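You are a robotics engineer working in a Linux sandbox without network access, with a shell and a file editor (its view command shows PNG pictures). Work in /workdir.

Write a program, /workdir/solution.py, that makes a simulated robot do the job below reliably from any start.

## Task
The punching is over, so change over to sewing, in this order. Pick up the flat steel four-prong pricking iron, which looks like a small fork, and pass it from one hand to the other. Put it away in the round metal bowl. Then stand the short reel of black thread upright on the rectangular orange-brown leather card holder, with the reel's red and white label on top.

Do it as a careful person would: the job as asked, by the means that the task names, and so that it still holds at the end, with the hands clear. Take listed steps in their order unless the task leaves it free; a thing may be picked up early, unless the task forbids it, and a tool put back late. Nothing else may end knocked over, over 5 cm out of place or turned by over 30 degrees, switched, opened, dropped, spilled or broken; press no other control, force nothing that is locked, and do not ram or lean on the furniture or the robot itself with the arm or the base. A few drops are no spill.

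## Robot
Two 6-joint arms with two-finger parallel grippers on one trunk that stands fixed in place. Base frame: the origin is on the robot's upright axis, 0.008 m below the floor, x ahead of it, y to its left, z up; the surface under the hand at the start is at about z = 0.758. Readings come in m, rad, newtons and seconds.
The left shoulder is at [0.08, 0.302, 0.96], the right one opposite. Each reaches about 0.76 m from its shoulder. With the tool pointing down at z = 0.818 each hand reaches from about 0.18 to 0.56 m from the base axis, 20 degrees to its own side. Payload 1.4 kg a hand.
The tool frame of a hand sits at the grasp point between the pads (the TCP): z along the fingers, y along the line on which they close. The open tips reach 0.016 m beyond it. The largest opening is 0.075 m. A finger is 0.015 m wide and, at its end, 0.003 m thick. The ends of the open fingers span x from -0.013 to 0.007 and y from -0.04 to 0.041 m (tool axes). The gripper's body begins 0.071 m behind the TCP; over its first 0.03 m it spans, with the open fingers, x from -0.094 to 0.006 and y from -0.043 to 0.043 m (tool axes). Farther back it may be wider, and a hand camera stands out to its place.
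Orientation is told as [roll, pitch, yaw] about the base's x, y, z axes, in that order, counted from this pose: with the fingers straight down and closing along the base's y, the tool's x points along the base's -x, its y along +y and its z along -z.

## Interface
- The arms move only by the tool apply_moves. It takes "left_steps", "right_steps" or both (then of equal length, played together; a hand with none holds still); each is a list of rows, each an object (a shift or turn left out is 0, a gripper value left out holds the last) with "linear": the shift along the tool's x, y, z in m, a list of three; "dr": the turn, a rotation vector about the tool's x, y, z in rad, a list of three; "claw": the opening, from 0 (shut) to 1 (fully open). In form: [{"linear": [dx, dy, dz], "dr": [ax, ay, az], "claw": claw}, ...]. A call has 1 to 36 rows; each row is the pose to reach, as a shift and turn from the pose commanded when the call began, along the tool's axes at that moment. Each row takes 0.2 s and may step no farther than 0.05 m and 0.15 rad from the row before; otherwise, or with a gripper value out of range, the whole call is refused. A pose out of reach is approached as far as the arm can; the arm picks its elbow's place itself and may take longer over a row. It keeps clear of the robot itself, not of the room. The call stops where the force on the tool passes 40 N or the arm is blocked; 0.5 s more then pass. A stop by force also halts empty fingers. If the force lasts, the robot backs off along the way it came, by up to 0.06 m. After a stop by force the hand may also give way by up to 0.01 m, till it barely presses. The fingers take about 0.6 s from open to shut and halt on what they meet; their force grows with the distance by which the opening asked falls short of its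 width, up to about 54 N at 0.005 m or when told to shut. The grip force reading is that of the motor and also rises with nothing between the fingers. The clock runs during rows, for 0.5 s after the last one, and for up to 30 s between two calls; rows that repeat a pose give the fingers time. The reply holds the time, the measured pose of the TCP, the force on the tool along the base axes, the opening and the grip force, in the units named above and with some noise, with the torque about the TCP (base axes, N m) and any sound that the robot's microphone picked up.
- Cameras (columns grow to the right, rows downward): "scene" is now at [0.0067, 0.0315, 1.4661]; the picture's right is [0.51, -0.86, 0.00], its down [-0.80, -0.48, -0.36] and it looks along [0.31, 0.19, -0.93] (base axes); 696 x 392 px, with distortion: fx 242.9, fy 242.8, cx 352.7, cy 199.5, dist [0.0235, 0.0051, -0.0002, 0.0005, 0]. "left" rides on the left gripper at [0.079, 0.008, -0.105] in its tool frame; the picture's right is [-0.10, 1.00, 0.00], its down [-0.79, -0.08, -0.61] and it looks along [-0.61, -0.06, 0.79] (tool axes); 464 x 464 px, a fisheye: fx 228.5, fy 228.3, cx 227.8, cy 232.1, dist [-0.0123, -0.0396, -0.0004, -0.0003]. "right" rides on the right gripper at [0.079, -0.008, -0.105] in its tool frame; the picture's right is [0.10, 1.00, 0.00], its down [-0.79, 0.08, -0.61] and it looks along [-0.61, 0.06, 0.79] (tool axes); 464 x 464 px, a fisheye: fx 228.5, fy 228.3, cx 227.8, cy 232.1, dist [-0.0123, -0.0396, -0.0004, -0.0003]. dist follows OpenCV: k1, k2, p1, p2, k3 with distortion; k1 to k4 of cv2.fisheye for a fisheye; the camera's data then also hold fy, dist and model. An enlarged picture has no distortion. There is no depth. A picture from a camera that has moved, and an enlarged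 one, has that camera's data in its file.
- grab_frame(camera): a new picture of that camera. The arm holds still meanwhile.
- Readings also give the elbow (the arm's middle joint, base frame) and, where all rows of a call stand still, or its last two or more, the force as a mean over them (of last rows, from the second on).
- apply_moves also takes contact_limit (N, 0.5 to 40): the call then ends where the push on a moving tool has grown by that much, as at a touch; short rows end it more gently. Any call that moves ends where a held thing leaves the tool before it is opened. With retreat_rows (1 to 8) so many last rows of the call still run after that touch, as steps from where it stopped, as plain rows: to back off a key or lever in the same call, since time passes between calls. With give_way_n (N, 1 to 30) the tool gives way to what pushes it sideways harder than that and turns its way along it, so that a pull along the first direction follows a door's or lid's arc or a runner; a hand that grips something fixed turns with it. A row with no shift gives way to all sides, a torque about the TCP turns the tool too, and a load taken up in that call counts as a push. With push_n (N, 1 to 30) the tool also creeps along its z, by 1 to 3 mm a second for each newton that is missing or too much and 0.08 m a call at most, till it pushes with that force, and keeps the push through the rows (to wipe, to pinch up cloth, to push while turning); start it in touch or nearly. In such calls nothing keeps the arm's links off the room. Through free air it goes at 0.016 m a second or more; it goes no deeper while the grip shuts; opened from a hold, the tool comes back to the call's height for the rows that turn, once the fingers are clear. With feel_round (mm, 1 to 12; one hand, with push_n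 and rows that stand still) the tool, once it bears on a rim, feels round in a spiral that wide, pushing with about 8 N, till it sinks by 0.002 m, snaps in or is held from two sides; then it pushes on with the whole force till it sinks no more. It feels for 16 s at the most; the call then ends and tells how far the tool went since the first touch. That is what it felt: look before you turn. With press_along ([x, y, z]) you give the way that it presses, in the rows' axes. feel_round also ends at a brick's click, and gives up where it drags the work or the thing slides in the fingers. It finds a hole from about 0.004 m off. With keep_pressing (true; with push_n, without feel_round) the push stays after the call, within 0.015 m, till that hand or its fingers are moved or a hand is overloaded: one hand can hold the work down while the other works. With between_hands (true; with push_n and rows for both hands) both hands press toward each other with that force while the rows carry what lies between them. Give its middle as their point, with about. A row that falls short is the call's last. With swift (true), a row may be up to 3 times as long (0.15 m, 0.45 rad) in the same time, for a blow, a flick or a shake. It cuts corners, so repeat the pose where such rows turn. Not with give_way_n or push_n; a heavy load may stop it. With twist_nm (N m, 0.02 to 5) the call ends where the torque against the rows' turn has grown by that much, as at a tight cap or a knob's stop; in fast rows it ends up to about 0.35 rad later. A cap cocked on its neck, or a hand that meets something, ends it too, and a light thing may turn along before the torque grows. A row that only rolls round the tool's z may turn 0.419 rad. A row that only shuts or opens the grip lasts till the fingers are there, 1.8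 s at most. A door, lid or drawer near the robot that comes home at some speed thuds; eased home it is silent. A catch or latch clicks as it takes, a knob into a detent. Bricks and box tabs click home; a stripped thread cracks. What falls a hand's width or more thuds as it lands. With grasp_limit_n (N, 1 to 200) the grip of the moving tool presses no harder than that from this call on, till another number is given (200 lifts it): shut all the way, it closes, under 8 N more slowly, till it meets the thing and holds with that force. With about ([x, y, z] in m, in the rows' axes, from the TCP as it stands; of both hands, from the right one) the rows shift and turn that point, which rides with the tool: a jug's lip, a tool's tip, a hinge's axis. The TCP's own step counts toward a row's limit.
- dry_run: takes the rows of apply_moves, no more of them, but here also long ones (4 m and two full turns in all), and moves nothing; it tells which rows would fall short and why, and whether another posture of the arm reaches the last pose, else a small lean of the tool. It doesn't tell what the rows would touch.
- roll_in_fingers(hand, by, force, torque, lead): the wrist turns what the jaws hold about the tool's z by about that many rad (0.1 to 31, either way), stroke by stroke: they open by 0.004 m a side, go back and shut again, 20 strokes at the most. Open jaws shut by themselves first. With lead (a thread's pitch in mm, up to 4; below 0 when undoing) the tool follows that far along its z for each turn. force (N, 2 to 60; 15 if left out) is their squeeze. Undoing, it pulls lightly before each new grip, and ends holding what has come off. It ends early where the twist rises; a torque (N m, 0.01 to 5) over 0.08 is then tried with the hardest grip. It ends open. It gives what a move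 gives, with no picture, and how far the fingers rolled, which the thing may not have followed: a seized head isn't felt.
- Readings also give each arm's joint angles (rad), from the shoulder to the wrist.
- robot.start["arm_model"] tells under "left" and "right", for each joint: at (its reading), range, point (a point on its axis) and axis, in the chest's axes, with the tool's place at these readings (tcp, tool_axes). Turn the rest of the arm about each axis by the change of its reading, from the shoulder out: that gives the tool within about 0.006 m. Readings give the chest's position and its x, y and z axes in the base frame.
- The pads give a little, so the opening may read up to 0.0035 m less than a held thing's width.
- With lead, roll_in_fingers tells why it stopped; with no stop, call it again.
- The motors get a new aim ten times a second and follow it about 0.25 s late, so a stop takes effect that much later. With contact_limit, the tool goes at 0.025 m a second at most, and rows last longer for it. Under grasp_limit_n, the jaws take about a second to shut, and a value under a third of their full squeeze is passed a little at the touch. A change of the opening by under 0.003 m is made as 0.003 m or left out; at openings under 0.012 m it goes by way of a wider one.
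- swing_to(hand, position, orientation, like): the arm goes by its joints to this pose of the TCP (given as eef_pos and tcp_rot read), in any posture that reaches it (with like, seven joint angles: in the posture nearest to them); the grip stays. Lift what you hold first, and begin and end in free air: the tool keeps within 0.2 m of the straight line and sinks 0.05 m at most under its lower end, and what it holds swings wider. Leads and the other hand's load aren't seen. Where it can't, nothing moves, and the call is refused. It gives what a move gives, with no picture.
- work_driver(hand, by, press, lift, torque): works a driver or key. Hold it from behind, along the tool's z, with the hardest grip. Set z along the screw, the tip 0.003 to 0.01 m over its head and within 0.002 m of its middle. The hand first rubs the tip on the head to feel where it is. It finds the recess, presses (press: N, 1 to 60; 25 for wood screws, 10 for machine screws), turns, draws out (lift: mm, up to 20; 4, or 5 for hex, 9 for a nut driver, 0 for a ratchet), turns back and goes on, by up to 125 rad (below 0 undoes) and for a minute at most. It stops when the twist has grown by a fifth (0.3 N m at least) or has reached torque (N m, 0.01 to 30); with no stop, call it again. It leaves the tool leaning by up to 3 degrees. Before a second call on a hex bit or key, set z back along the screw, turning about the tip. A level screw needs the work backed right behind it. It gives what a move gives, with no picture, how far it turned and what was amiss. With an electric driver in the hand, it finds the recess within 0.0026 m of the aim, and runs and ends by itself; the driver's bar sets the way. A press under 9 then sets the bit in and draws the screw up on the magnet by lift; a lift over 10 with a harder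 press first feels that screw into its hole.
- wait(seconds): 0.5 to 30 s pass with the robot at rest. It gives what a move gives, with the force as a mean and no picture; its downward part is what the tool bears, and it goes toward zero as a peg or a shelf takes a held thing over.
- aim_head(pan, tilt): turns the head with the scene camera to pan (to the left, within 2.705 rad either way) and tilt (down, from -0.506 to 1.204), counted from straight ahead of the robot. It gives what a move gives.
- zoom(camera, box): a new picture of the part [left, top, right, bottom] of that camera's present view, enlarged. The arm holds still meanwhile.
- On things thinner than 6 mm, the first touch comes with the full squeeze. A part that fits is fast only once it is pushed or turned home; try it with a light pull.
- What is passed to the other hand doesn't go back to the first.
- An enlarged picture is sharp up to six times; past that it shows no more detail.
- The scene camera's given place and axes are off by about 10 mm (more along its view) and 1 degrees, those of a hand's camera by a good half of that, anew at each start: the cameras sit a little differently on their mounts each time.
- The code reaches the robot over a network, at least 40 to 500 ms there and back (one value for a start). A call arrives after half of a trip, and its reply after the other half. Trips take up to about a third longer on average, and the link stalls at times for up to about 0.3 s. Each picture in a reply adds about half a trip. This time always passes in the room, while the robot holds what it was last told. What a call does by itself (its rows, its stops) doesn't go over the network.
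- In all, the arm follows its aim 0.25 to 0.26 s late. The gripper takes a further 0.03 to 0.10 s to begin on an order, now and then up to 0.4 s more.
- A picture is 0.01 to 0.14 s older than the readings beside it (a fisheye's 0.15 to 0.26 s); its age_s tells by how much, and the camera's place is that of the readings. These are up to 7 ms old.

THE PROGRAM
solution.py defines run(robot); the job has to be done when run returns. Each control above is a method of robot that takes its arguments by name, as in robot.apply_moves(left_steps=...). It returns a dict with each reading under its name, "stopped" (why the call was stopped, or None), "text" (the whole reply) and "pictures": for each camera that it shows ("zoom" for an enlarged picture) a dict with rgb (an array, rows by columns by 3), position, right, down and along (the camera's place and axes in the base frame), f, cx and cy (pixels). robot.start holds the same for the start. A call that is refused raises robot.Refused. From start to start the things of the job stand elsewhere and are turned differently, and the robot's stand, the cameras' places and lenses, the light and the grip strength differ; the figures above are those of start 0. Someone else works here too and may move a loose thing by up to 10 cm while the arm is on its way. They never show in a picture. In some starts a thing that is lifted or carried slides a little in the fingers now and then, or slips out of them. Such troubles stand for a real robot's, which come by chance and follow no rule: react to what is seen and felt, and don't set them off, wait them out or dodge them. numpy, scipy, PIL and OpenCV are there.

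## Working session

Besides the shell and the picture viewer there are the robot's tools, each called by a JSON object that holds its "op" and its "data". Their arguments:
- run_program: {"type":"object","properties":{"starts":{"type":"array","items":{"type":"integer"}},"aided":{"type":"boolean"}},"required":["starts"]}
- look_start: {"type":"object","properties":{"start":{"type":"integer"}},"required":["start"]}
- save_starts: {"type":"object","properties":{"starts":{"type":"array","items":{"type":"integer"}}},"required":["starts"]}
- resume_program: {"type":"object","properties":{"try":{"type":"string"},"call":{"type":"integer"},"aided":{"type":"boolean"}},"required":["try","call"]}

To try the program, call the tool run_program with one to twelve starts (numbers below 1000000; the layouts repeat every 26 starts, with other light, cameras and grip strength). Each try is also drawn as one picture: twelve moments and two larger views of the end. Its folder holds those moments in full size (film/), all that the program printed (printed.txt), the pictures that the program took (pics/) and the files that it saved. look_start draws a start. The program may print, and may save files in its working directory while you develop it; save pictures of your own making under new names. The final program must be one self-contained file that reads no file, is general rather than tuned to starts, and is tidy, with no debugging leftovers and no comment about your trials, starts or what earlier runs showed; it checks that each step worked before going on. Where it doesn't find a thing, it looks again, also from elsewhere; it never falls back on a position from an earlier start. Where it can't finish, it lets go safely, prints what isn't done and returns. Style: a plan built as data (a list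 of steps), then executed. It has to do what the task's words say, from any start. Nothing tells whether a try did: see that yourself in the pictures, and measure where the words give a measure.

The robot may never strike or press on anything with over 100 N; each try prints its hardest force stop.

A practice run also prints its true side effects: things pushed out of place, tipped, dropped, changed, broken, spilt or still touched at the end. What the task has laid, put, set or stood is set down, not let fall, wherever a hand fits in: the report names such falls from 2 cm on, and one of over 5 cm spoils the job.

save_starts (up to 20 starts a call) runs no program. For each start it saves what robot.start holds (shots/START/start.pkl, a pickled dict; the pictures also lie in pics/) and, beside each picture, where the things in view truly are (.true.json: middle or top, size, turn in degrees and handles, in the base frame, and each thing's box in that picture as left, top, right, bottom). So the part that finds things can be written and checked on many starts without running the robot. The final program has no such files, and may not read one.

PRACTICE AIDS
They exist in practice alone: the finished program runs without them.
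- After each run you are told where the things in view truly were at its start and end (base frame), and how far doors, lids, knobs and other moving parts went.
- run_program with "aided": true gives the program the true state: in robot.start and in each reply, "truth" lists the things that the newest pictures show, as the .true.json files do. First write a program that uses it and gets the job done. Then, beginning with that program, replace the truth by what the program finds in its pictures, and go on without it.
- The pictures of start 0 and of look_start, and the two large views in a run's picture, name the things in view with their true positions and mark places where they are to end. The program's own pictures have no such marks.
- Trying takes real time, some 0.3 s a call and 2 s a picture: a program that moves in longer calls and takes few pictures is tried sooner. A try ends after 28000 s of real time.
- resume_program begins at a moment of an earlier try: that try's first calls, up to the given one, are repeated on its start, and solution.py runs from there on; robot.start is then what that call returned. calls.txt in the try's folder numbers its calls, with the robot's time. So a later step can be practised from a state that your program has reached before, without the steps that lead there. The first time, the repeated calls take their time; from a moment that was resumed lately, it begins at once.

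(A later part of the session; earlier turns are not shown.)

View /workdir/dev/m0.png

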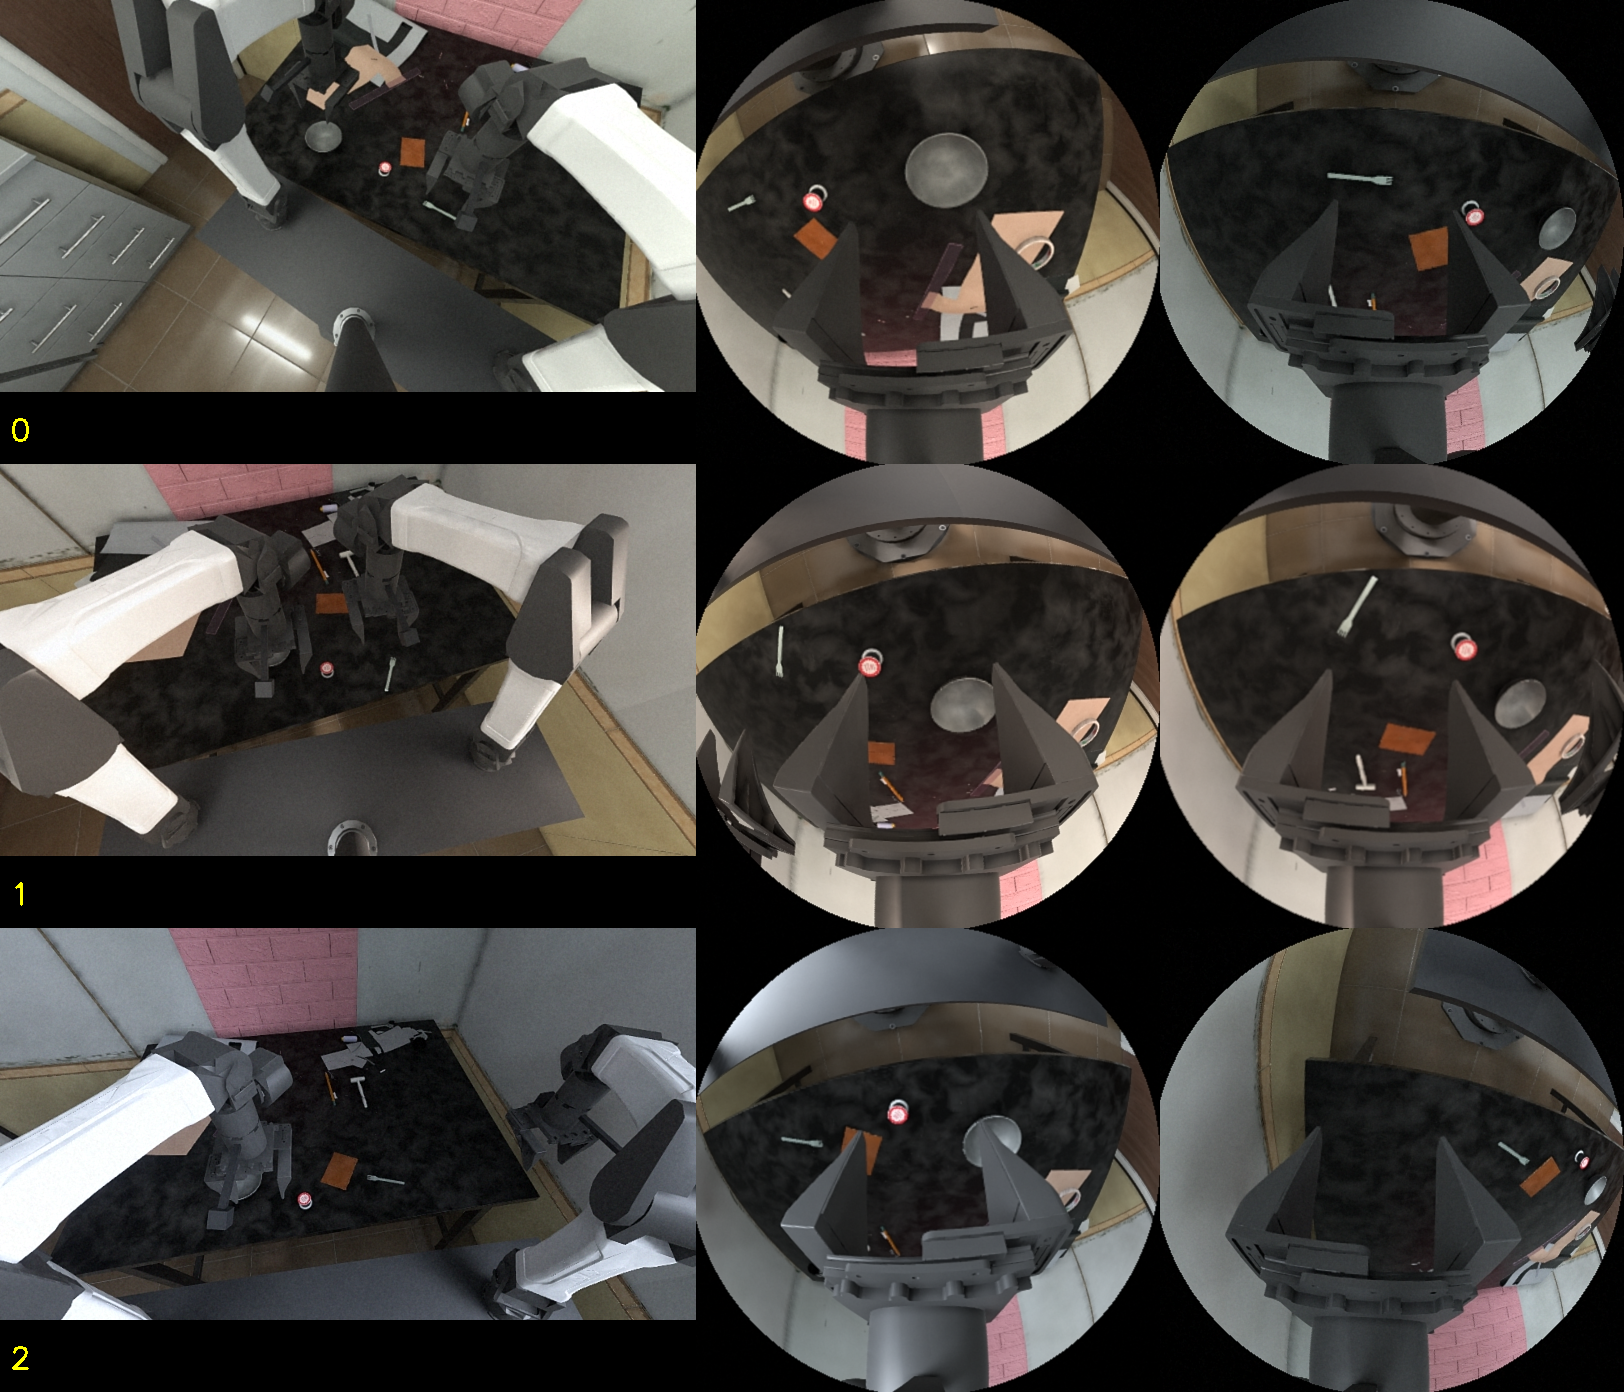

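View /workdir/dev/m1.png

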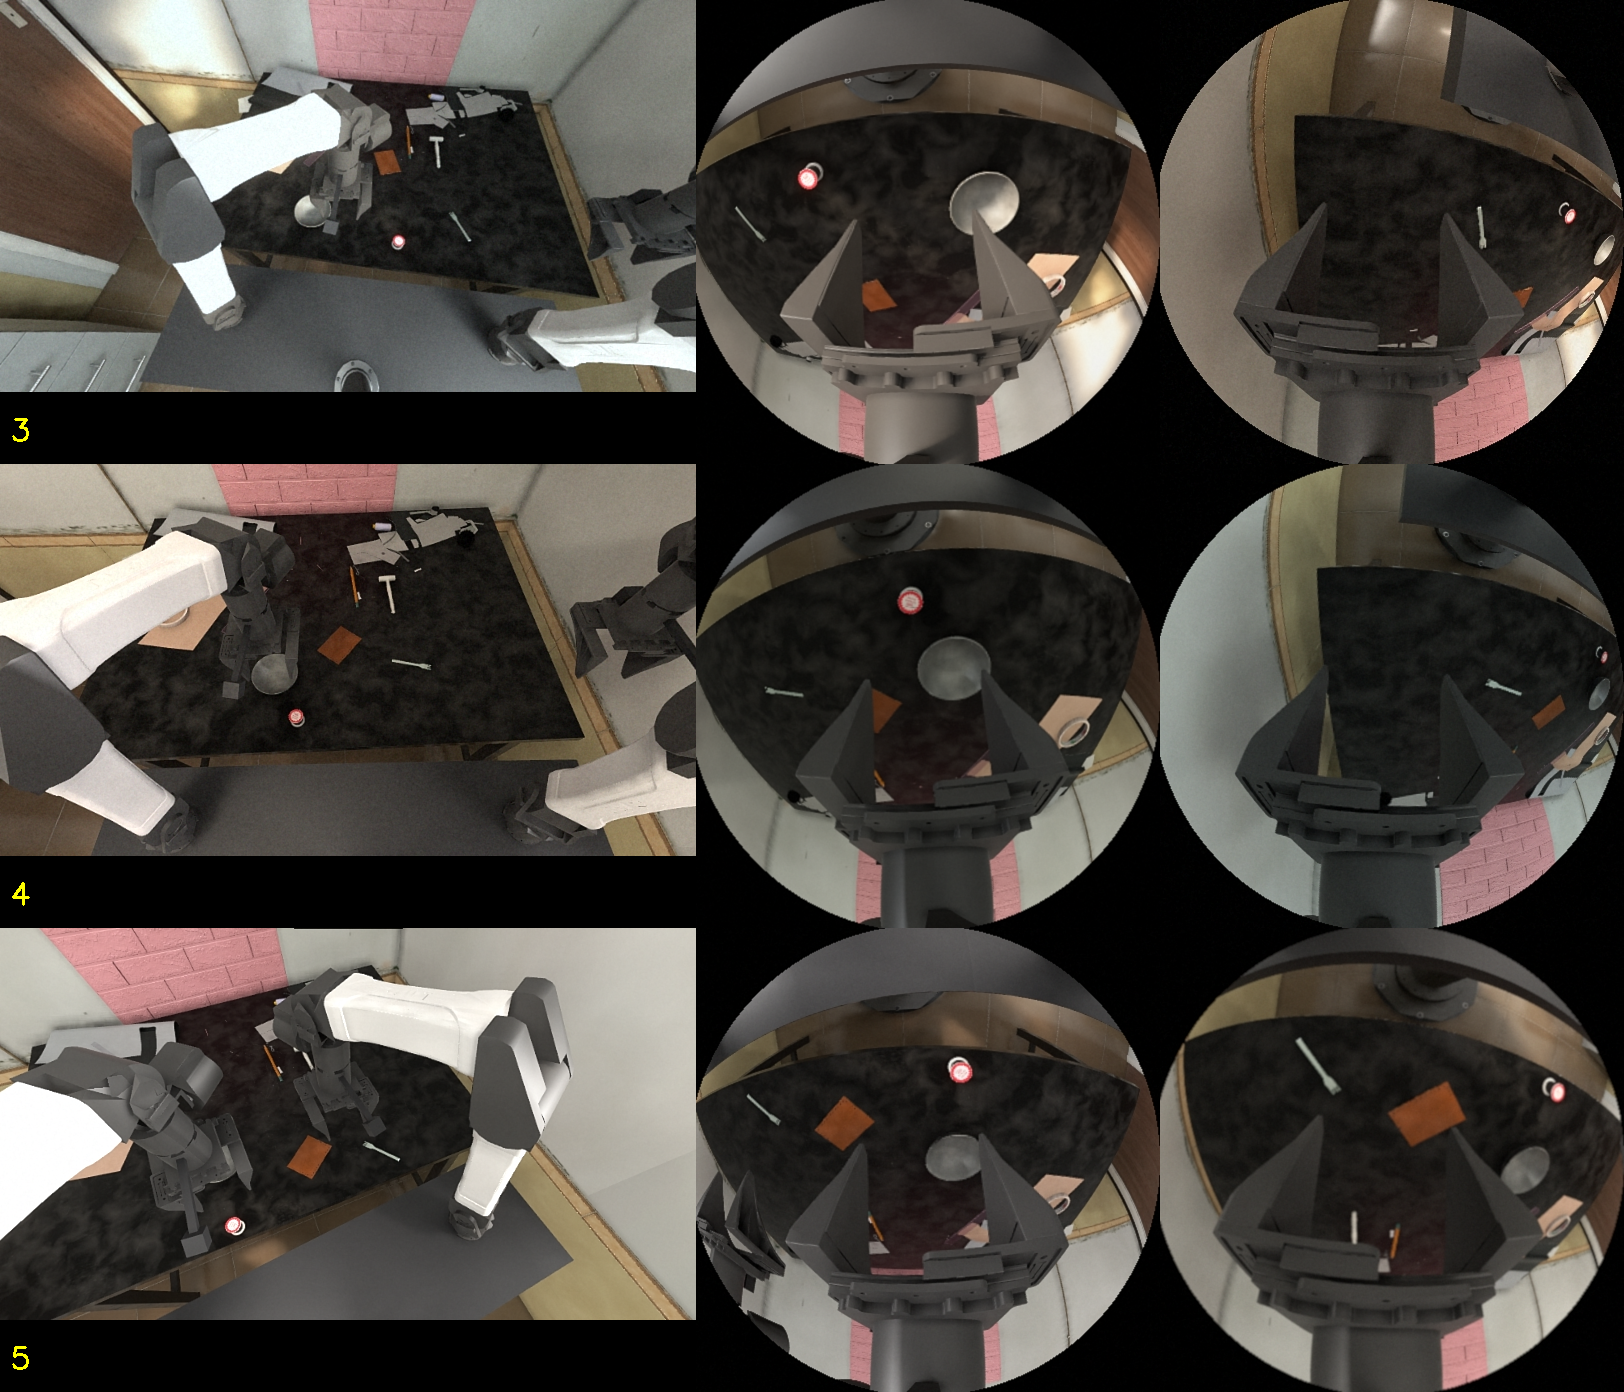

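View /workdir/dev/s0.png

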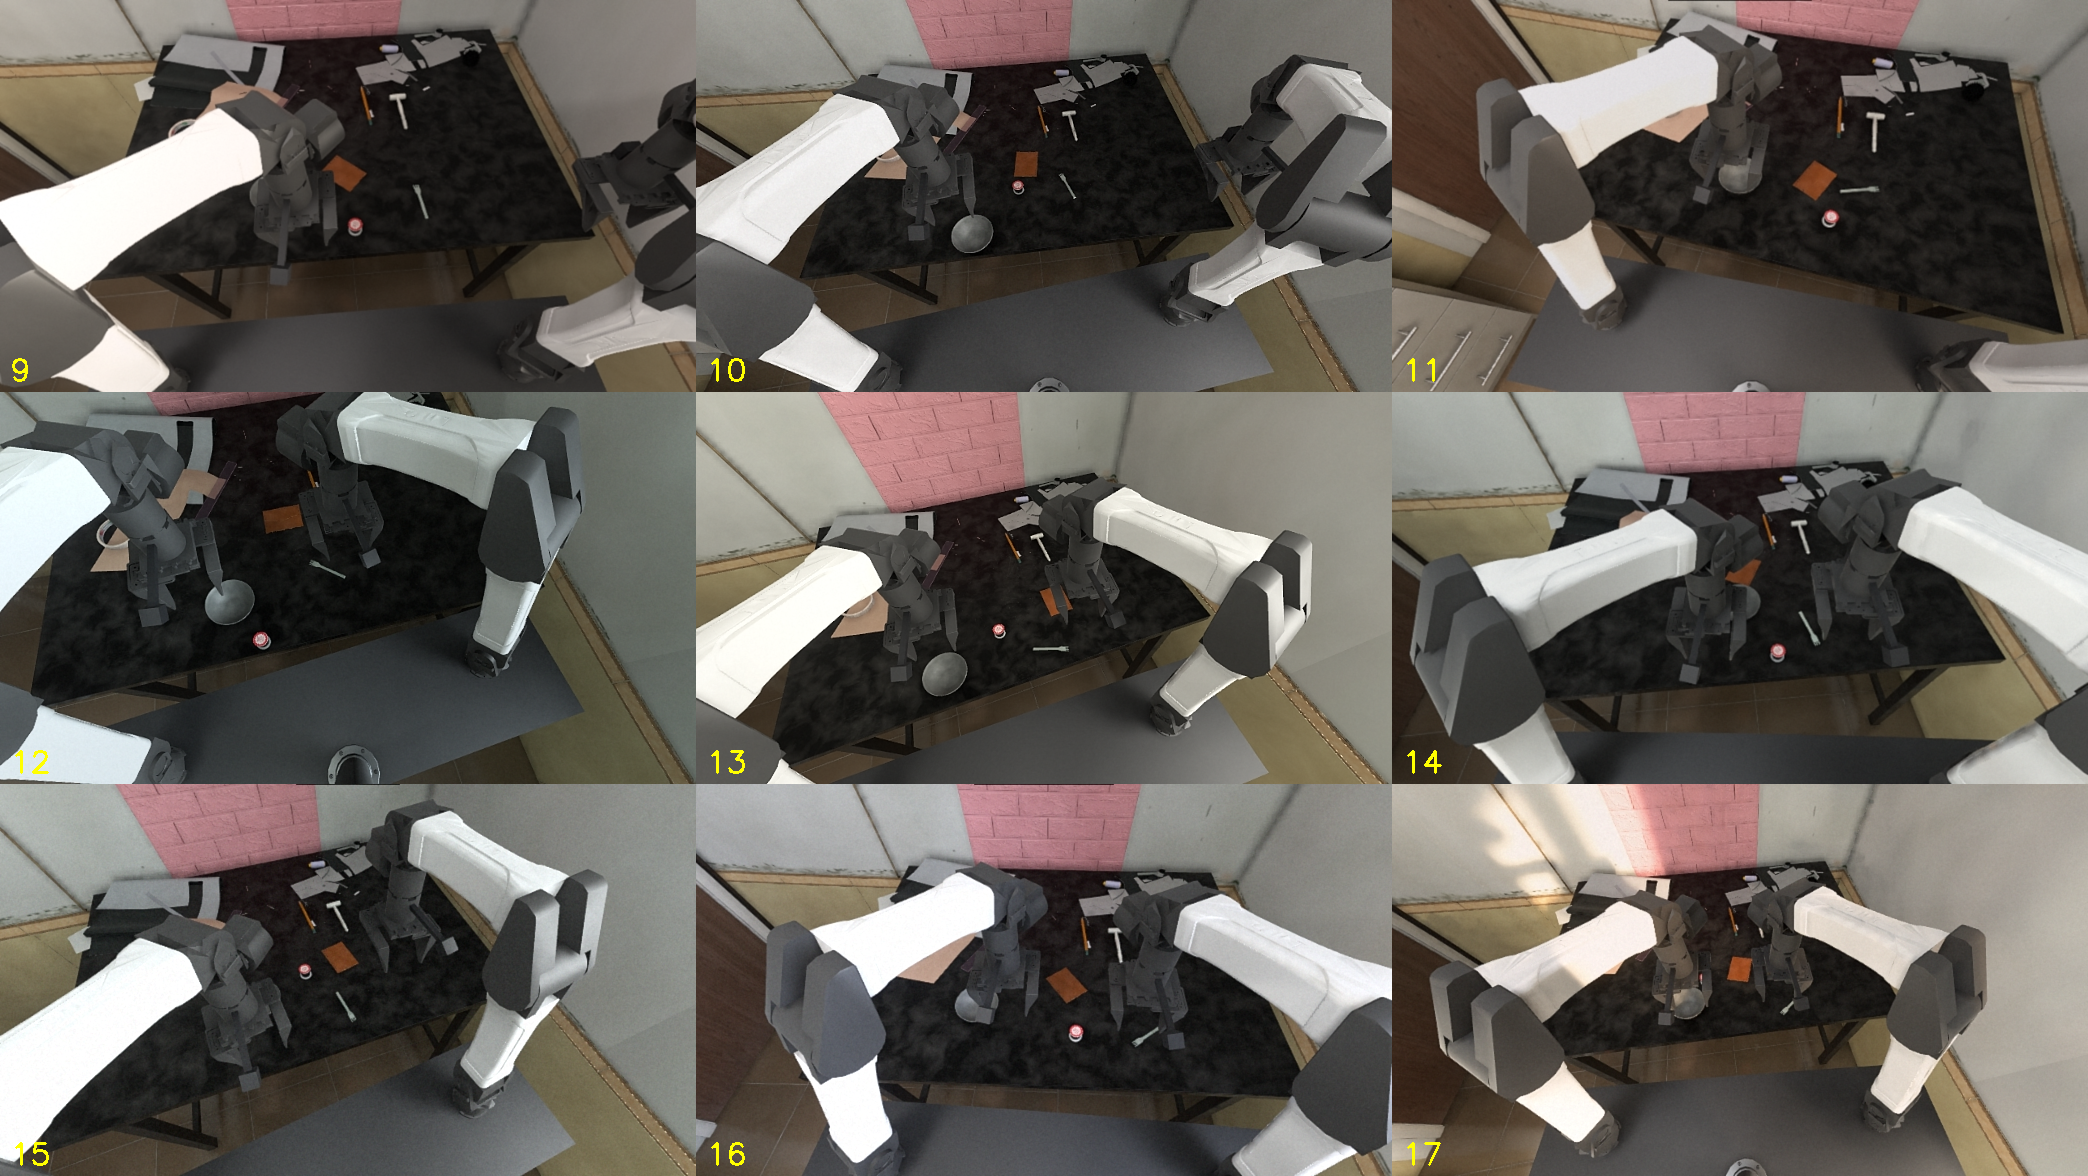

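```bash
cd /workdir; cat > dev/base0.py <<'E'
import numpy as np, pickle, cv2, time
from scipy.spatial.transform import Rotation as Rot
DOWN=np.diag([-1.,1,-1])
LOG=[]
def ori(yaw=0,lean=0,roll=0):
    return Rot.from_euler('xyz',[roll,-lean,yaw]).as_matrix()@DOWN
class B:
    def __init__(s,robot):
        s.r=robot; s.last=robot.start; LOG.append(('start',{},robot.start))
        s.cmd={h:s.pose(h) for h in('left','right')}
    def call(s,name,**k):
        out=getattr(s.r,name)(**k); LOG.append((name,k,out))
        if 'left_eef_pos' in out: s.last=out
        return out
    def pose(s,h):
        return np.array(s.last[h+'_eef_pos']),Rot.from_euler('xyz',s.last[h+'_tcp_rot']).as_matrix()@DOWN
    def move(s,goals,claw=None,step=0.03,turn=0.12,hold=0,**k):
        n=1;d={}
        for h,(p,R) in goals.items():
            p0,R0=s.cmd[h]
            d[h]=(R0.T@(np.array(p)-p0),Rot.from_matrix(R0.T@R).as_rotvec())
            n=max(n,int(np.ceil(np.linalg.norm(d[h][0])/step)),int(np.ceil(np.linalg.norm(d[h][1])/turn)))
        a={}
        for h,(l,w) in d.items():
            rows=[{'linear':(l*min(i,n)/n).tolist(),'dr':(w*min(i,n)/n).tolist()} for i in range(1,n+1+hold)]
            if claw is not None:
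                for r in rows:r['claw']=claw
            a[h+'_steps']=rows
        o=s.call('apply_moves',**a,**k)
        for h,(p,R) in goals.items():
            s.cmd[h]=(np.array(p,float),R)
            q,Q=s.pose(h)
            print(len(LOG)-1,h,'t',o['time'],'cmd',np.round(p,4),'err mm',np.round((q-p)*1e3,1),'deg',np.round(np.degrees(Rot.from_matrix(Q@R.T).as_rotvec()),1),'F',o[h+'_force'],'w',o[h+'_width'],o[h+'_finger_force'],o['stopped'],list(o.get('pictures',{})))
        return o
    def save(s):
        pickle.dump(LOG,open('log.pkl','wb'))
E
cat > dev/e1.py <<'E'
def run(robot):
    b=B(robot)
    try:
        o=b.move({'left':([0.25,0.42,1.0],ori()),'right':([0.25,-0.42,1.0],ori())})
        print(o['text'])
        o=b.call('aim_head',pan=0.0,tilt=1.05); print(o['text'],list(o.get('pictures',{})))
        o=b.call('grab_frame',camera='scene'); print(o['text'],o.keys())
        o=b.call('zoom',camera='scene',box=[200,100,500,290]); print(o['text'],{k:(v if k!='rgb' else v.shape) for k,v in o['pictures']['zoom'].items()})
        b.move({'right':([0.346,-0.059,0.90],ori(1.57))})
        b.call('grab_frame',camera='right')
        b.move({'right':([0.346,-0.029,0.80],ori(1.57))})
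        b.call('grab_frame',camera='right')
        o=b.call('zoom',camera='right',box=[100,40,340,280]); print(o['text'],{k:(v if k!='rgb' else v.shape) for k,v in o['pictures']['zoom'].items()})
        for z in [0.795,0.79,0.785,0.782,0.779,0.776,0.773,0.770,0.767,0.764,0.761,0.764,0.767,0.77,0.773,0.776,0.78,0.785,0.79,0.80]:
            b.move({'right':([0.346,-0.029,z],ori(1.57))},claw=0.5)
        o=b.move({'right':([0.346,-0.029,0.75],ori(1.57))},step=0.004,contact_limit=4)
        print(o['text'])
        b.call('grab_frame',camera='right')
        b.cmd['right']=(b.pose('right')[0],ori(1.57))
        b.move({'right':([0.346,-0.029,0.85],ori(1.57))})
        b.move({'right':([0.36,-0.1,0.92],ori(0,0.8))},claw=1)
        for c in [1,0.6,0.3,0.0]:
            b.move({'right':b.cmd['right']},claw=c)
            b.call('grab_frame',camera='right')
            b.call('zoom',camera='right',box=[90,130,370,410])
        b.move({'left':([0.36,0.365,0.85],ori())})
        b.call('grab_frame',camera='left')
        b.call('zoom',camera='left',box=[90,20,370,300])
        b.move({'left':([0.36,0.365,0.85],ori(0,0.6))})
        b.call('grab_frame',camera='left')
        b.move({'left':([0.374,0.146,0.84],ori(-0.4,0.6))})
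        b.call('grab_frame',camera='left')
        b.move({'left':([0.374,0.146,0.81],ori(-0.4,0.6))})
        b.call('zoom',camera='left',box=[150,100,310,260])
        b.move({'left':([0.36,0.12,0.95],ori(-1.57,0.8)),'right':([0.36,-0.06,0.88],ori())})
        b.call('grab_frame',camera='left')
        b.call('zoom',camera='left',box=[90,50,370,330])
        b.call('zoom',camera='scene',box=[250,150,450,300])
    finally:
        b.save()
E
cat dev/base0.py dev/e1.py > solution.py
```

```text
(no output)
```

{"op": "run_program", "data": {"starts": [0], "aided": true}}

```text
start 0: the program ran to its end; ended at 65 s after 58 calls; force stops 0; side effects: none; picture: runs/003_start0/film.png
truly, at the start (base frame, m): four-prong pricking iron middle [0.346, -0.059, 0.76], turned -89.0 degrees; metal bowl top [0.361, 0.365, 0.759], turned -109.0 degrees; thread reel middle [0.374, 0.146, 0.773], turned -28.0 degrees; leather card holder middle [0.486, 0.102, 0.759], turned -155.0 degrees; metal bowl middle [0.361, 0.365, 0.779], turned -109.0 degrees; double-sided tape roll middle [0.596, 0.547, 0.766], turned -84.0 degrees; lining cloth middle [0.668, 0.441, 0.764], its own corners [[0.489, 0.607, 0.758], [0.475, 0.448, 0.758], [0.755, 0.267, 0.759], [0.83, 0.478, 0.764]], 100% lying open; clear ruler middle [0.678, 0.31, 0.76], turned 156.0 degrees
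truly, at the end (base frame, m): four-prong pricking iron middle [0.346, -0.059, 0.76], turned -89.0 degrees; metal bowl top [0.361, 0.365, 0.759], turned -109.0 degrees; thread reel middle [0.374, 0.146, 0.773], turned -28.0 degrees; leather card holder middle [0.486, 0.102, 0.759], turned -155.0 degrees; metal bowl middle [0.361, 0.365, 0.779], turned -109.0 degrees; mallet middle [0.699, -0.098, 0.765], turned -172.0 degrees; pencil middle [0.732, 0.014, 0.762], turned -170.0 degrees; clear ruler middle [0.678, 0.31, 0.76], turned 156.0 degrees
now lies on the row's line, as far along as the tool got []
time: 36.2
left_eef_pos: [0.253, 0.4202, 0.9985]
left_tcp_rot: [0.0, -0.002, -0.002]
left_force: [0.4, 0.3, 0.4]
left_wrist_torque: [-0.01, 0.02, 0.0]
left_width: 0.0749
left_finger_force: 0.0
left_joint angles: [-0.468, -0.024, 0.0, 1.775, 1.389, 1.571, -0.471]
left_elbow: [0.072, 0.3059, 1.2239]
right_eef_pos: [0.3478, -0.0271, 0.7773]
right_tcp_rot: [-0.007, -0.014, 1.572]
right_force: [0.6, 0.2, 0.2]
right_wrist_torque: [-0.02, 0.09, 0.02]
right_width: 0.0382
right_finger_force: 0.0
right_joint angles: [0.833, 0.789, 0.0, 1.555, 0.784, 1.567, -0.74]
right_elbow: [0.199, -0.1469, 1.1461]
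right joints allow a turn about the tool's z of: [2.967, -1.222]
chest position: [0.0001, 0.0001, 0.9599]
chest axes: [[1.0, 0.0, 0.0], [0.0, 1.0, 0.0], [0.0, 0.0, 1.0]]
head pan, tilt: [0.0, 1.051]
stopped in row 9 (right hand): the force on the tool changed by as much as was asked; the commanded pose now lies on the row's line, as far along as the tool got
32 right t 38.1 cmd [ 0.346 -0.029  0.85 ] err mm [-1.8 -2.6 -6.6] deg [0.1 0.1 0.1] F [0.1, -0.4, -2.8] w 0.0382 0.0 None []
33 right t 42.0 cmd [ 0.36 -0.1   0.92] err mm [-1.  -1.5 -3.6] deg [0.4 0.1 0.4] F [0.4, 0.7, -0.6] w 0.0749 0.2 None []
34 right t 43.0 cmd [ 0.36 -0.1   0.92] err mm [-1.2 -1.3 -3.6] deg [0.4 0.1 0.3] F [2.5, 1.5, -0.2] w 0.0749 0.1 None []
37 right t 45.2 cmd [ 0.36 -0.1   0.92] err mm [-1.6 -1.8 -3.4] deg [ 0.5 -0.1  0.3] F [2.4, 2.0, 0.2] w 0.045 0.0 None []
40 right t 47.3 cmd [ 0.36 -0.1   0.92] err mm [-1.8 -1.6 -3.2] deg [ 0.4 -0.2  0.5] F [0.8, 0.8, 0.2] w 0.023 0.1 None []
43 right t 49.5 cmd [ 0.36 -0.1   0.92] err mm [-1.7 -1.5 -3.2] deg [ 0.6 -0.2  0.3] F [2.2, 0.6, -0.5] w 0.0 41.4 None []
46 left t 52.6 cmd [0.36  0.365 0.85 ] err mm [-0.7  1.   0.8] deg [-0.3  0.4 -0.3] F [-4.9, -0.3, -0.7] w 0.0749 0.1 None []
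49 left t 55.4 cmd [0.36  0.365 0.85 ] err mm [ 2.5  0.4 -1.6] deg [ 0.3  0.7 -0.2] F [4.3, -0.1, -0.3] w 0.0749 0.0 None []
51 left t 58.2 cmd [0.374 0.146 0.84 ] err mm [-1.3  3.7 -4.1] deg [-0.1  0.4 -0.3] F [-4.2, 4.1, 0.7] w 0.0749 0.0 None []
53 left t 59.7 cmd [0.374 0.146 0.81 ] err mm [3.  2.6 0. ] deg [-0.4 -0.3 -0.2] F [0.6, 0.3, 3.9] w 0.0749 0.1 None []
55 left t 63.0 cmd [0.36 0.12 0.95] err mm [ 0.7  0.1 -2. ] deg [ 0.2 -0.3 -0.1] F [-3.1, -1.5, -1.3] w 0.0749 0.1 None []
55 right t 63.0 cmd [ 0.36 -0.06  0.88] err mm [-3.1 -0.6  1.4] deg [ 0.7 -1.  -0.1] F [-3.4, -1.9, 0.5] w 0.0 41.4 None []
```

```bash
cd /workdir; ls runs/003_start0 runs/003_start0/pics; grep -v -E "^(left_|right_|chest|time|head)" runs/003_start0/printed.txt | cut -c1-420 | head -48
```

```text
runs/003_start0:
calls.txt
film
film.png
log.pkl
pics
printed.txt
solution.py

runs/003_start0/pics:
000_left.json
000_left.png
000_right.json
000_right.png
000_scene.json
000_scene.png
003_scene.json
003_scene.png
004_zoom.json
004_zoom.png
006_right.json
006_right.png
009_right.json
009_right.png
010_zoom.json
010_zoom.png
036_right.json
036_right.png
041_right.json
041_right.png
043_zoom.json
043_zoom.png
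045_right.json
045_right.png
046_zoom.json
046_zoom.png
048_right.json
048_right.png
049_zoom.json
049_zoom.png
052_right.json
052_right.png
053_zoom.json
053_zoom.png
055_left.json
055_left.png
056_zoom.json
056_zoom.png
059_left.json
059_left.png
061_left.json
061_left.png
063_zoom.json
063_zoom.png
066_left.json
066_left.png
067_zoom.json
067_zoom.png
068_zoom.json
068_zoom.png
1 left t 3.3 cmd [0.25 0.42 1.  ] err mm [ 2.8  0.3 -1.4] deg [ 0.1 -0.1 -0.1] F [3.8, 1.0, 1.4] w 0.0749 0.0 None []
1 right t 3.3 cmd [ 0.25 -0.42  1.  ] err mm [-3.3 -0.9  1.4] deg [-0.4  0.2 -0.3] F [-0.2, 1.7, -1.5] w 0.0749 0.0 None []
left joints allow a turn about the tool's z of: [1.571, -2.793]
right joints allow a turn about the tool's z of: [2.793, -1.571]
taken dict_keys(['stopped', 'text', 'taken', 'truth', 'pictures'])
2.06 times; it has an f, cx and cy of its own {'position': array([0.0279, 0.    , 1.4762]), 'right': array([ 6.e-04, -1.e+00,  0.e+00]), 'down': array([-8.680e-01, -5.000e-04, -4.966e-01]), 'along': array([ 4.966e-01,  3.000e-04, -8.680e-01]), 'f': 499.7, 'cx': 353.6, 'cy': 203.7, 'age_s': 0.03, 'rgb': (390, 696, 3)}
5 right t 9.5 cmd [ 0.346 -0.059  0.9  ] err mm [-0.6 -5.7  3.7] deg [ 0.3 -0.  -0.5] F [-5.5, -5.6, -0.2] w 0.0749 0.0 None []
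7 right t 11.6 cmd [ 0.346 -0.029  0.8  ] err mm [0.  0.1 4.4] deg [ 0.7 -0.3  0.2] F [-1.2, -2.2, 2.3] w 0.0749 0.0 None []
1.06 times; it has an f, cx and cy of its own {'position': array([ 0.3537, -0.1095,  0.9076]), 'right': array([-0.9949, -0.0999, -0.0062]), 'down': array([-0.0823,  0.7803,  0.62  ]), 'along': array([-0.0571,  0.6174, -0.7846]), 'f': 243.3, 'cx': 256.8, 'cy': 395.6, 'age_s': 0.178, 'rgb': (464, 464, 3)}
10 right t 14.0 cmd [ 0.346 -0.029  0.795] err mm [0.2 0.3 4.9] deg [ 0.7 -0.2  0.2] F [0.4, -0.4, 1.7] w 0.0382 0.0 None []
11 right t 15.0 cmd [ 0.346 -0.029  0.79 ] err mm [0.7 0.3 5.7] deg [ 0.7 -0.2  0.2] F [0.5, -0.5, 1.7] w 0.0382 0.1 None []
12 right t 16.1 cmd [ 0.346 -0.029  0.785] err mm [1.3 1.  5.5] deg [ 0.6 -0.2  0.2] F [0.0, 0.3, 1.6] w 0.0382 0.0 None []
13 right t 17.1 cmd [ 0.346 -0.029  0.782] err mm [1.5 1.8 4.9] deg [ 0.7 -0.2  0.2] F [2.5, 1.7, 1.3] w 0.0382 0.1 None []
14 right t 18.1 cmd [ 0.346 -0.029  0.779] err mm [2.1 2.1 5.6] deg [ 0.8 -0.5  0.1] F [-0.2, -1.5, 0.5] w 0.0382 0.1 None []
15 right t 19.1 cmd [ 0.346 -0.029  0.776] err mm [1.8 1.7 5.8] deg [ 0.7 -0.4 -0. ] F [-0.9, -0.4, 1.7] w 0.0382 0.0 None []
16 right t 20.1 cmd [ 0.346 -0.029  0.773] err mm [2.1 1.8 6.3] deg [ 0.7 -0.4 -0. ] F [0.3, 0.2, 1.3] w 0.0382 0.0 None []
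17 right t 21.2 cmd [ 0.346 -0.029  0.77 ] err mm [2.3 2.3 7.1] deg [ 0.7 -0.5 -0. ] F [0.5, 0.1, 2.1] w 0.0382 0.0 None []
18 right t 22.2 cmd [ 0.346 -0.029  0.767] err mm [2.3 2.4 9.9] deg [ 0.7 -0.5 -0. ] F [1.2, 1.5, 4.4] w 0.0382 0.2 None []
19 right t 23.2 cmd [ 0.346 -0.029  0.764] err mm [ 2.1  2.5 12.7] deg [ 0.7 -0.5 -0. ] F [1.8, 0.6, 5.9] w 0.0382 0.2 None []
20 right t 24.2 cmd [ 0.346 -0.029  0.761] err mm [ 2.2  2.5 15.7] deg [ 0.7 -0.5 -0. ] F [1.8, 0.8, 6.4] w 0.0382 0.3 None []
21 right t 25.4 cmd [ 0.346 -0.029  0.764] err mm [ 2.   2.7 12.9] deg [ 0.7 -0.5  0.1] F [0.0, 0.1, 5.3] w 0.0382 0.3 None []
22 right t 26.4 cmd [ 0.346 -0.029  0.767] err mm [ 2.3  2.4 10. ] deg [ 0.8 -0.5  0.1] F [1.4, 1.6, 3.7] w 0.0382 0.2 None []
23 right t 27.4 cmd [ 0.346 -0.029  0.77 ] err mm [2.2 2.4 7.1] deg [ 0.8 -0.5  0.1] F [1.9, 1.4, 4.3] w 0.0382 0.5 None []
24 right t 28.5 cmd [ 0.346 -0.029  0.773] err mm [2.3 2.3 4.2] deg [ 0.7 -0.5  0.1] F [1.0, 2.4, 3.3] w 0.0382 0.1 None []
25 right t 29.5 cmd [ 0.346 -0.029  0.776] err mm [2.1 2.3 1.5] deg [ 0.7 -0.4  0.1] F [0.3, 1.3, 0.3] w 0.0382 0.1 None []
26 right t 30.5 cmd [ 0.346 -0.029  0.78 ] err mm [ 0.8 -0.5 -1.7] deg [ 0.2 -0.   0.1] F [-0.2, 0.8, -1.6] w 0.0382 0.1 None []
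27 right t 31.5 cmd [ 0.346 -0.029  0.785] err mm [-2.1 -3.3 -6.1] deg [-0.5  0.7  0.1] F [0.2, -0.1, -1.3] w 0.0382 0.1 None []
28 right t 32.5 cmd [ 0.346 -0.029  0.79 ] err mm [-2.6 -3.4 -7.1] deg [-0.5  0.7  0.1] F [0.3, 0.7, -1.1] w 0.0382 0.1 None []
29 right t 33.5 cmd [ 0.346 -0.029  0.8  ] err mm [-2.6 -3.3 -7.5] deg [-0.6  0.7  0.1] F [-0.9, -2.6, -1.5] w 0.0382 0.0 None []
30 right t 36.2 cmd [ 0.346 -0.029  0.75 ] err mm [ 1.8  1.9 27.3] deg [ 0.8 -0.4  0.1] F [0.6, 0.2, 0.2] w 0.0382 0.0 stopped in row 9 (right hand): the force on the tool changed by as much as was asked; the commanded pose now lies on the row's line, as far along as the tool got []
right joints allow a turn about the tool's z of: [2.967, -1.222]
stopped in row 9 (right hand): the force on the tool changed by as much as was asked; the commanded pose now lies on the row's line, as far along as the tool got
32 right t 38.1 cmd [ 0.346 -0.029  0.85 ] err mm [-1.8 -2.6 -6.6] deg [0.1 0.1 0.1] F [0.1, -0.4, -2.8] w 0.0382 0.0 None []
33 right t 42.0 cmd [ 0.36 -0.1   0.92] err mm [-1.  -1.5 -3.6] deg [0.4 0.1 0.4] F [0.4, 0.7, -0.6] w 0.0749 0.2 None []
34 right t 43.0 cmd [ 0.36 -0.1   0.92] err mm [-1.2 -1.3 -3.6] deg [0.4 0.1 0.3] F [2.5, 1.5, -0.2] w 0.0749 0.1 None []
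37 right t 45.2 cmd [ 0.36 -0.1   0.92] err mm [-1.6 -1.8 -3.4] deg [ 0.5 -0.1  0.3] F [2.4, 2.0, 0.2] w 0.045 0.0 None []
40 right t 47.3 cmd [ 0.36 -0.1   0.92] err mm [-1.8 -1.6 -3.2] deg [ 0.4 -0.2  0.5] F [0.8, 0.8, 0.2] w 0.023 0.1 None []
43 right t 49.5 cmd [ 0.36 -0.1   0.92] err mm [-1.7 -1.5 -3.2] deg [ 0.6 -0.2  0.3] F [2.2, 0.6, -0.5] w 0.0 41.4 None []
46 left t 52.6 cmd [0.36  0.365 0.85 ] err mm [-0.7  1.   0.8] deg [-0.3  0.4 -0.3] F [-4.9, -0.3, -0.7] w 0.0749 0.1 None []
49 left t 55.4 cmd [0.36  0.365 0.85 ] err mm [ 2.5  0.4 -1.6] deg [ 0.3  0.7 -0.2] F [4.3, -0.1, -0.3] w 0.0749 0.0 None []
51 left t 58.2 cmd [0.374 0.146 0.84 ] err mm [-1.3  3.7 -4.1] deg [-0.1  0.4 -0.3] F [-4.2, 4.1, 0.7] w 0.0749 0.0 None []
53 left t 59.7 cmd [0.374 0.146 0.81 ] err mm [3.  2.6 0. ] deg [-0.4 -0.3 -0.2] F [0.6, 0.3, 3.9] w 0.0749 0.1 None []
55 left t 63.0 cmd [0.36 0.12 0.95] err mm [ 0.7  0.1 -2. ] deg [ 0.2 -0.3 -0.1] F [-3.1, -1.5, -1.3] w 0.0749 0.1 None []
55 right t 63.0 cmd [ 0.36 -0.06  0.88] err mm [-3.1 -0.6  1.4] deg [ 0.7 -1.  -0.1] F [-3.4, -1.9, 0.5] w 0.0 41.4 None []
```

View /workdir/runs/003_start0/film.png

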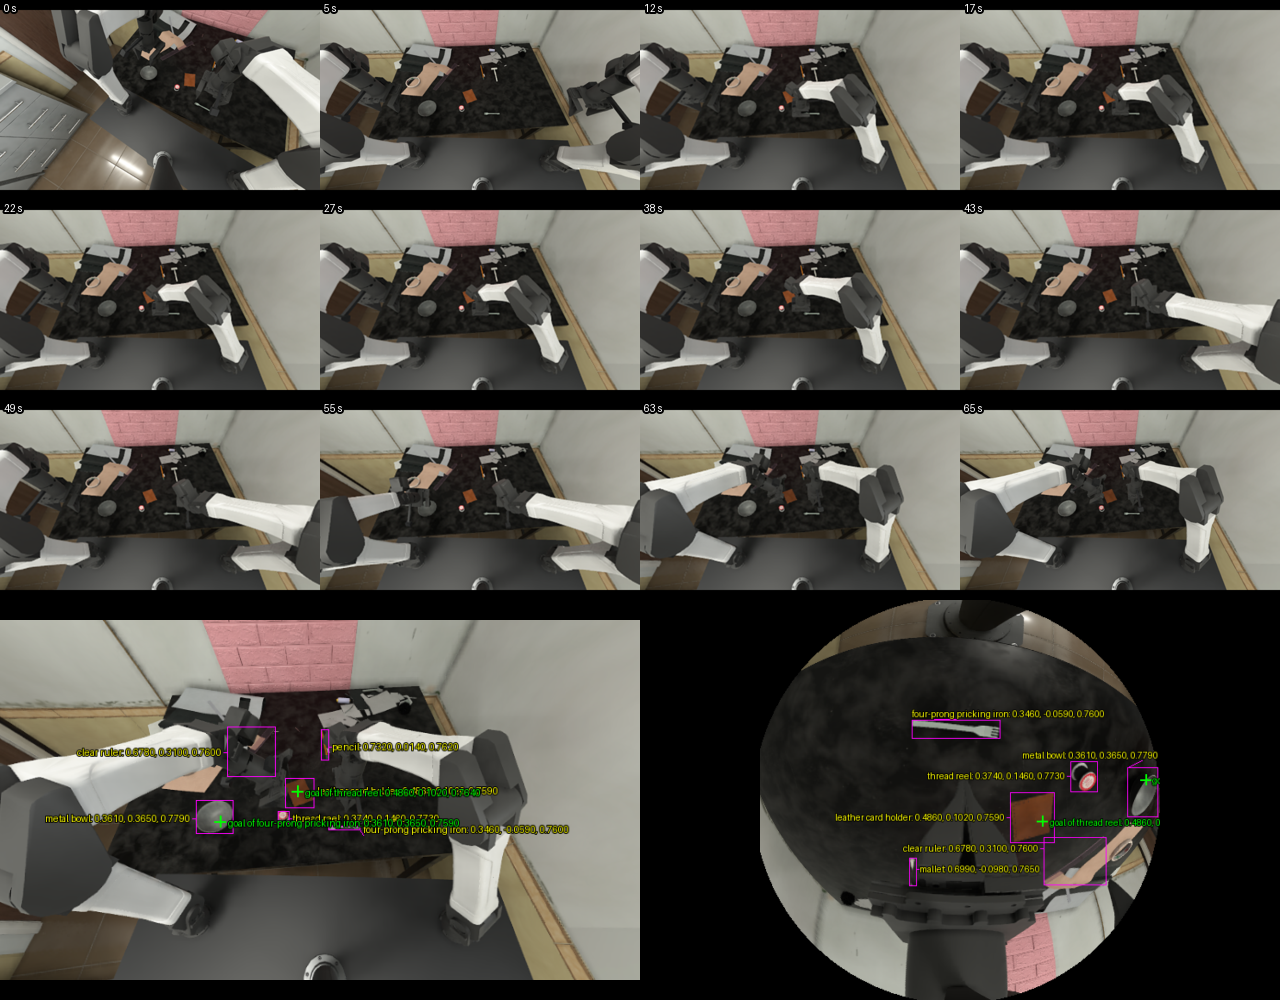

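```bash
cd /workdir; cat > dev/tile.py <<'E'
import sys,cv2,numpy as np
def tile(ims,cols,out,size=None):
    if size: ims=[cv2.resize(i,None,fx=size/max(i.shape[:2]),fy=size/max(i.shape[:2]),interpolation=cv2.INTER_AREA) for i in ims]
    h=max(i.shape[0] for i in ims);w=max(i.shape[1] for i in ims)
    rows=(len(ims)+cols-1)//cols
    M=np.zeros((rows*h,cols*w,3),np.uint8)
    for k,i in enumerate(ims): M[k//cols*h:k//cols*h+i.shape[0],k%cols*w:k%cols*w+i.shape[1]]=i
    cv2.imwrite(out,M)
if __name__=='__main__':
    out=sys.argv[1];cols=int(sys.argv[2]);size=int(sys.argv[3])
    ims=[]
    for f in sys.argv[4:]:
        i=cv2.imread(f); cv2.putText(i,f.split('/')[-1][:-4]+' '+(f.split('/')[1].split('_')[-1] if f.startswith('runs') else ''),(4,16),0,0.55,(0,255,255),1); ims.append(i)
    tile(ims,cols,out,size)
E
p=runs/003_start0/pics; python3 dev/tile.py dev/v.png 4 464 $p/{004_zoom,009_right,010_zoom,036_right,041_right,043_zoom,053_zoom,055_left,059_left,063_zoom,066_left,068_zoom}.png
```

```text
(no output)
```

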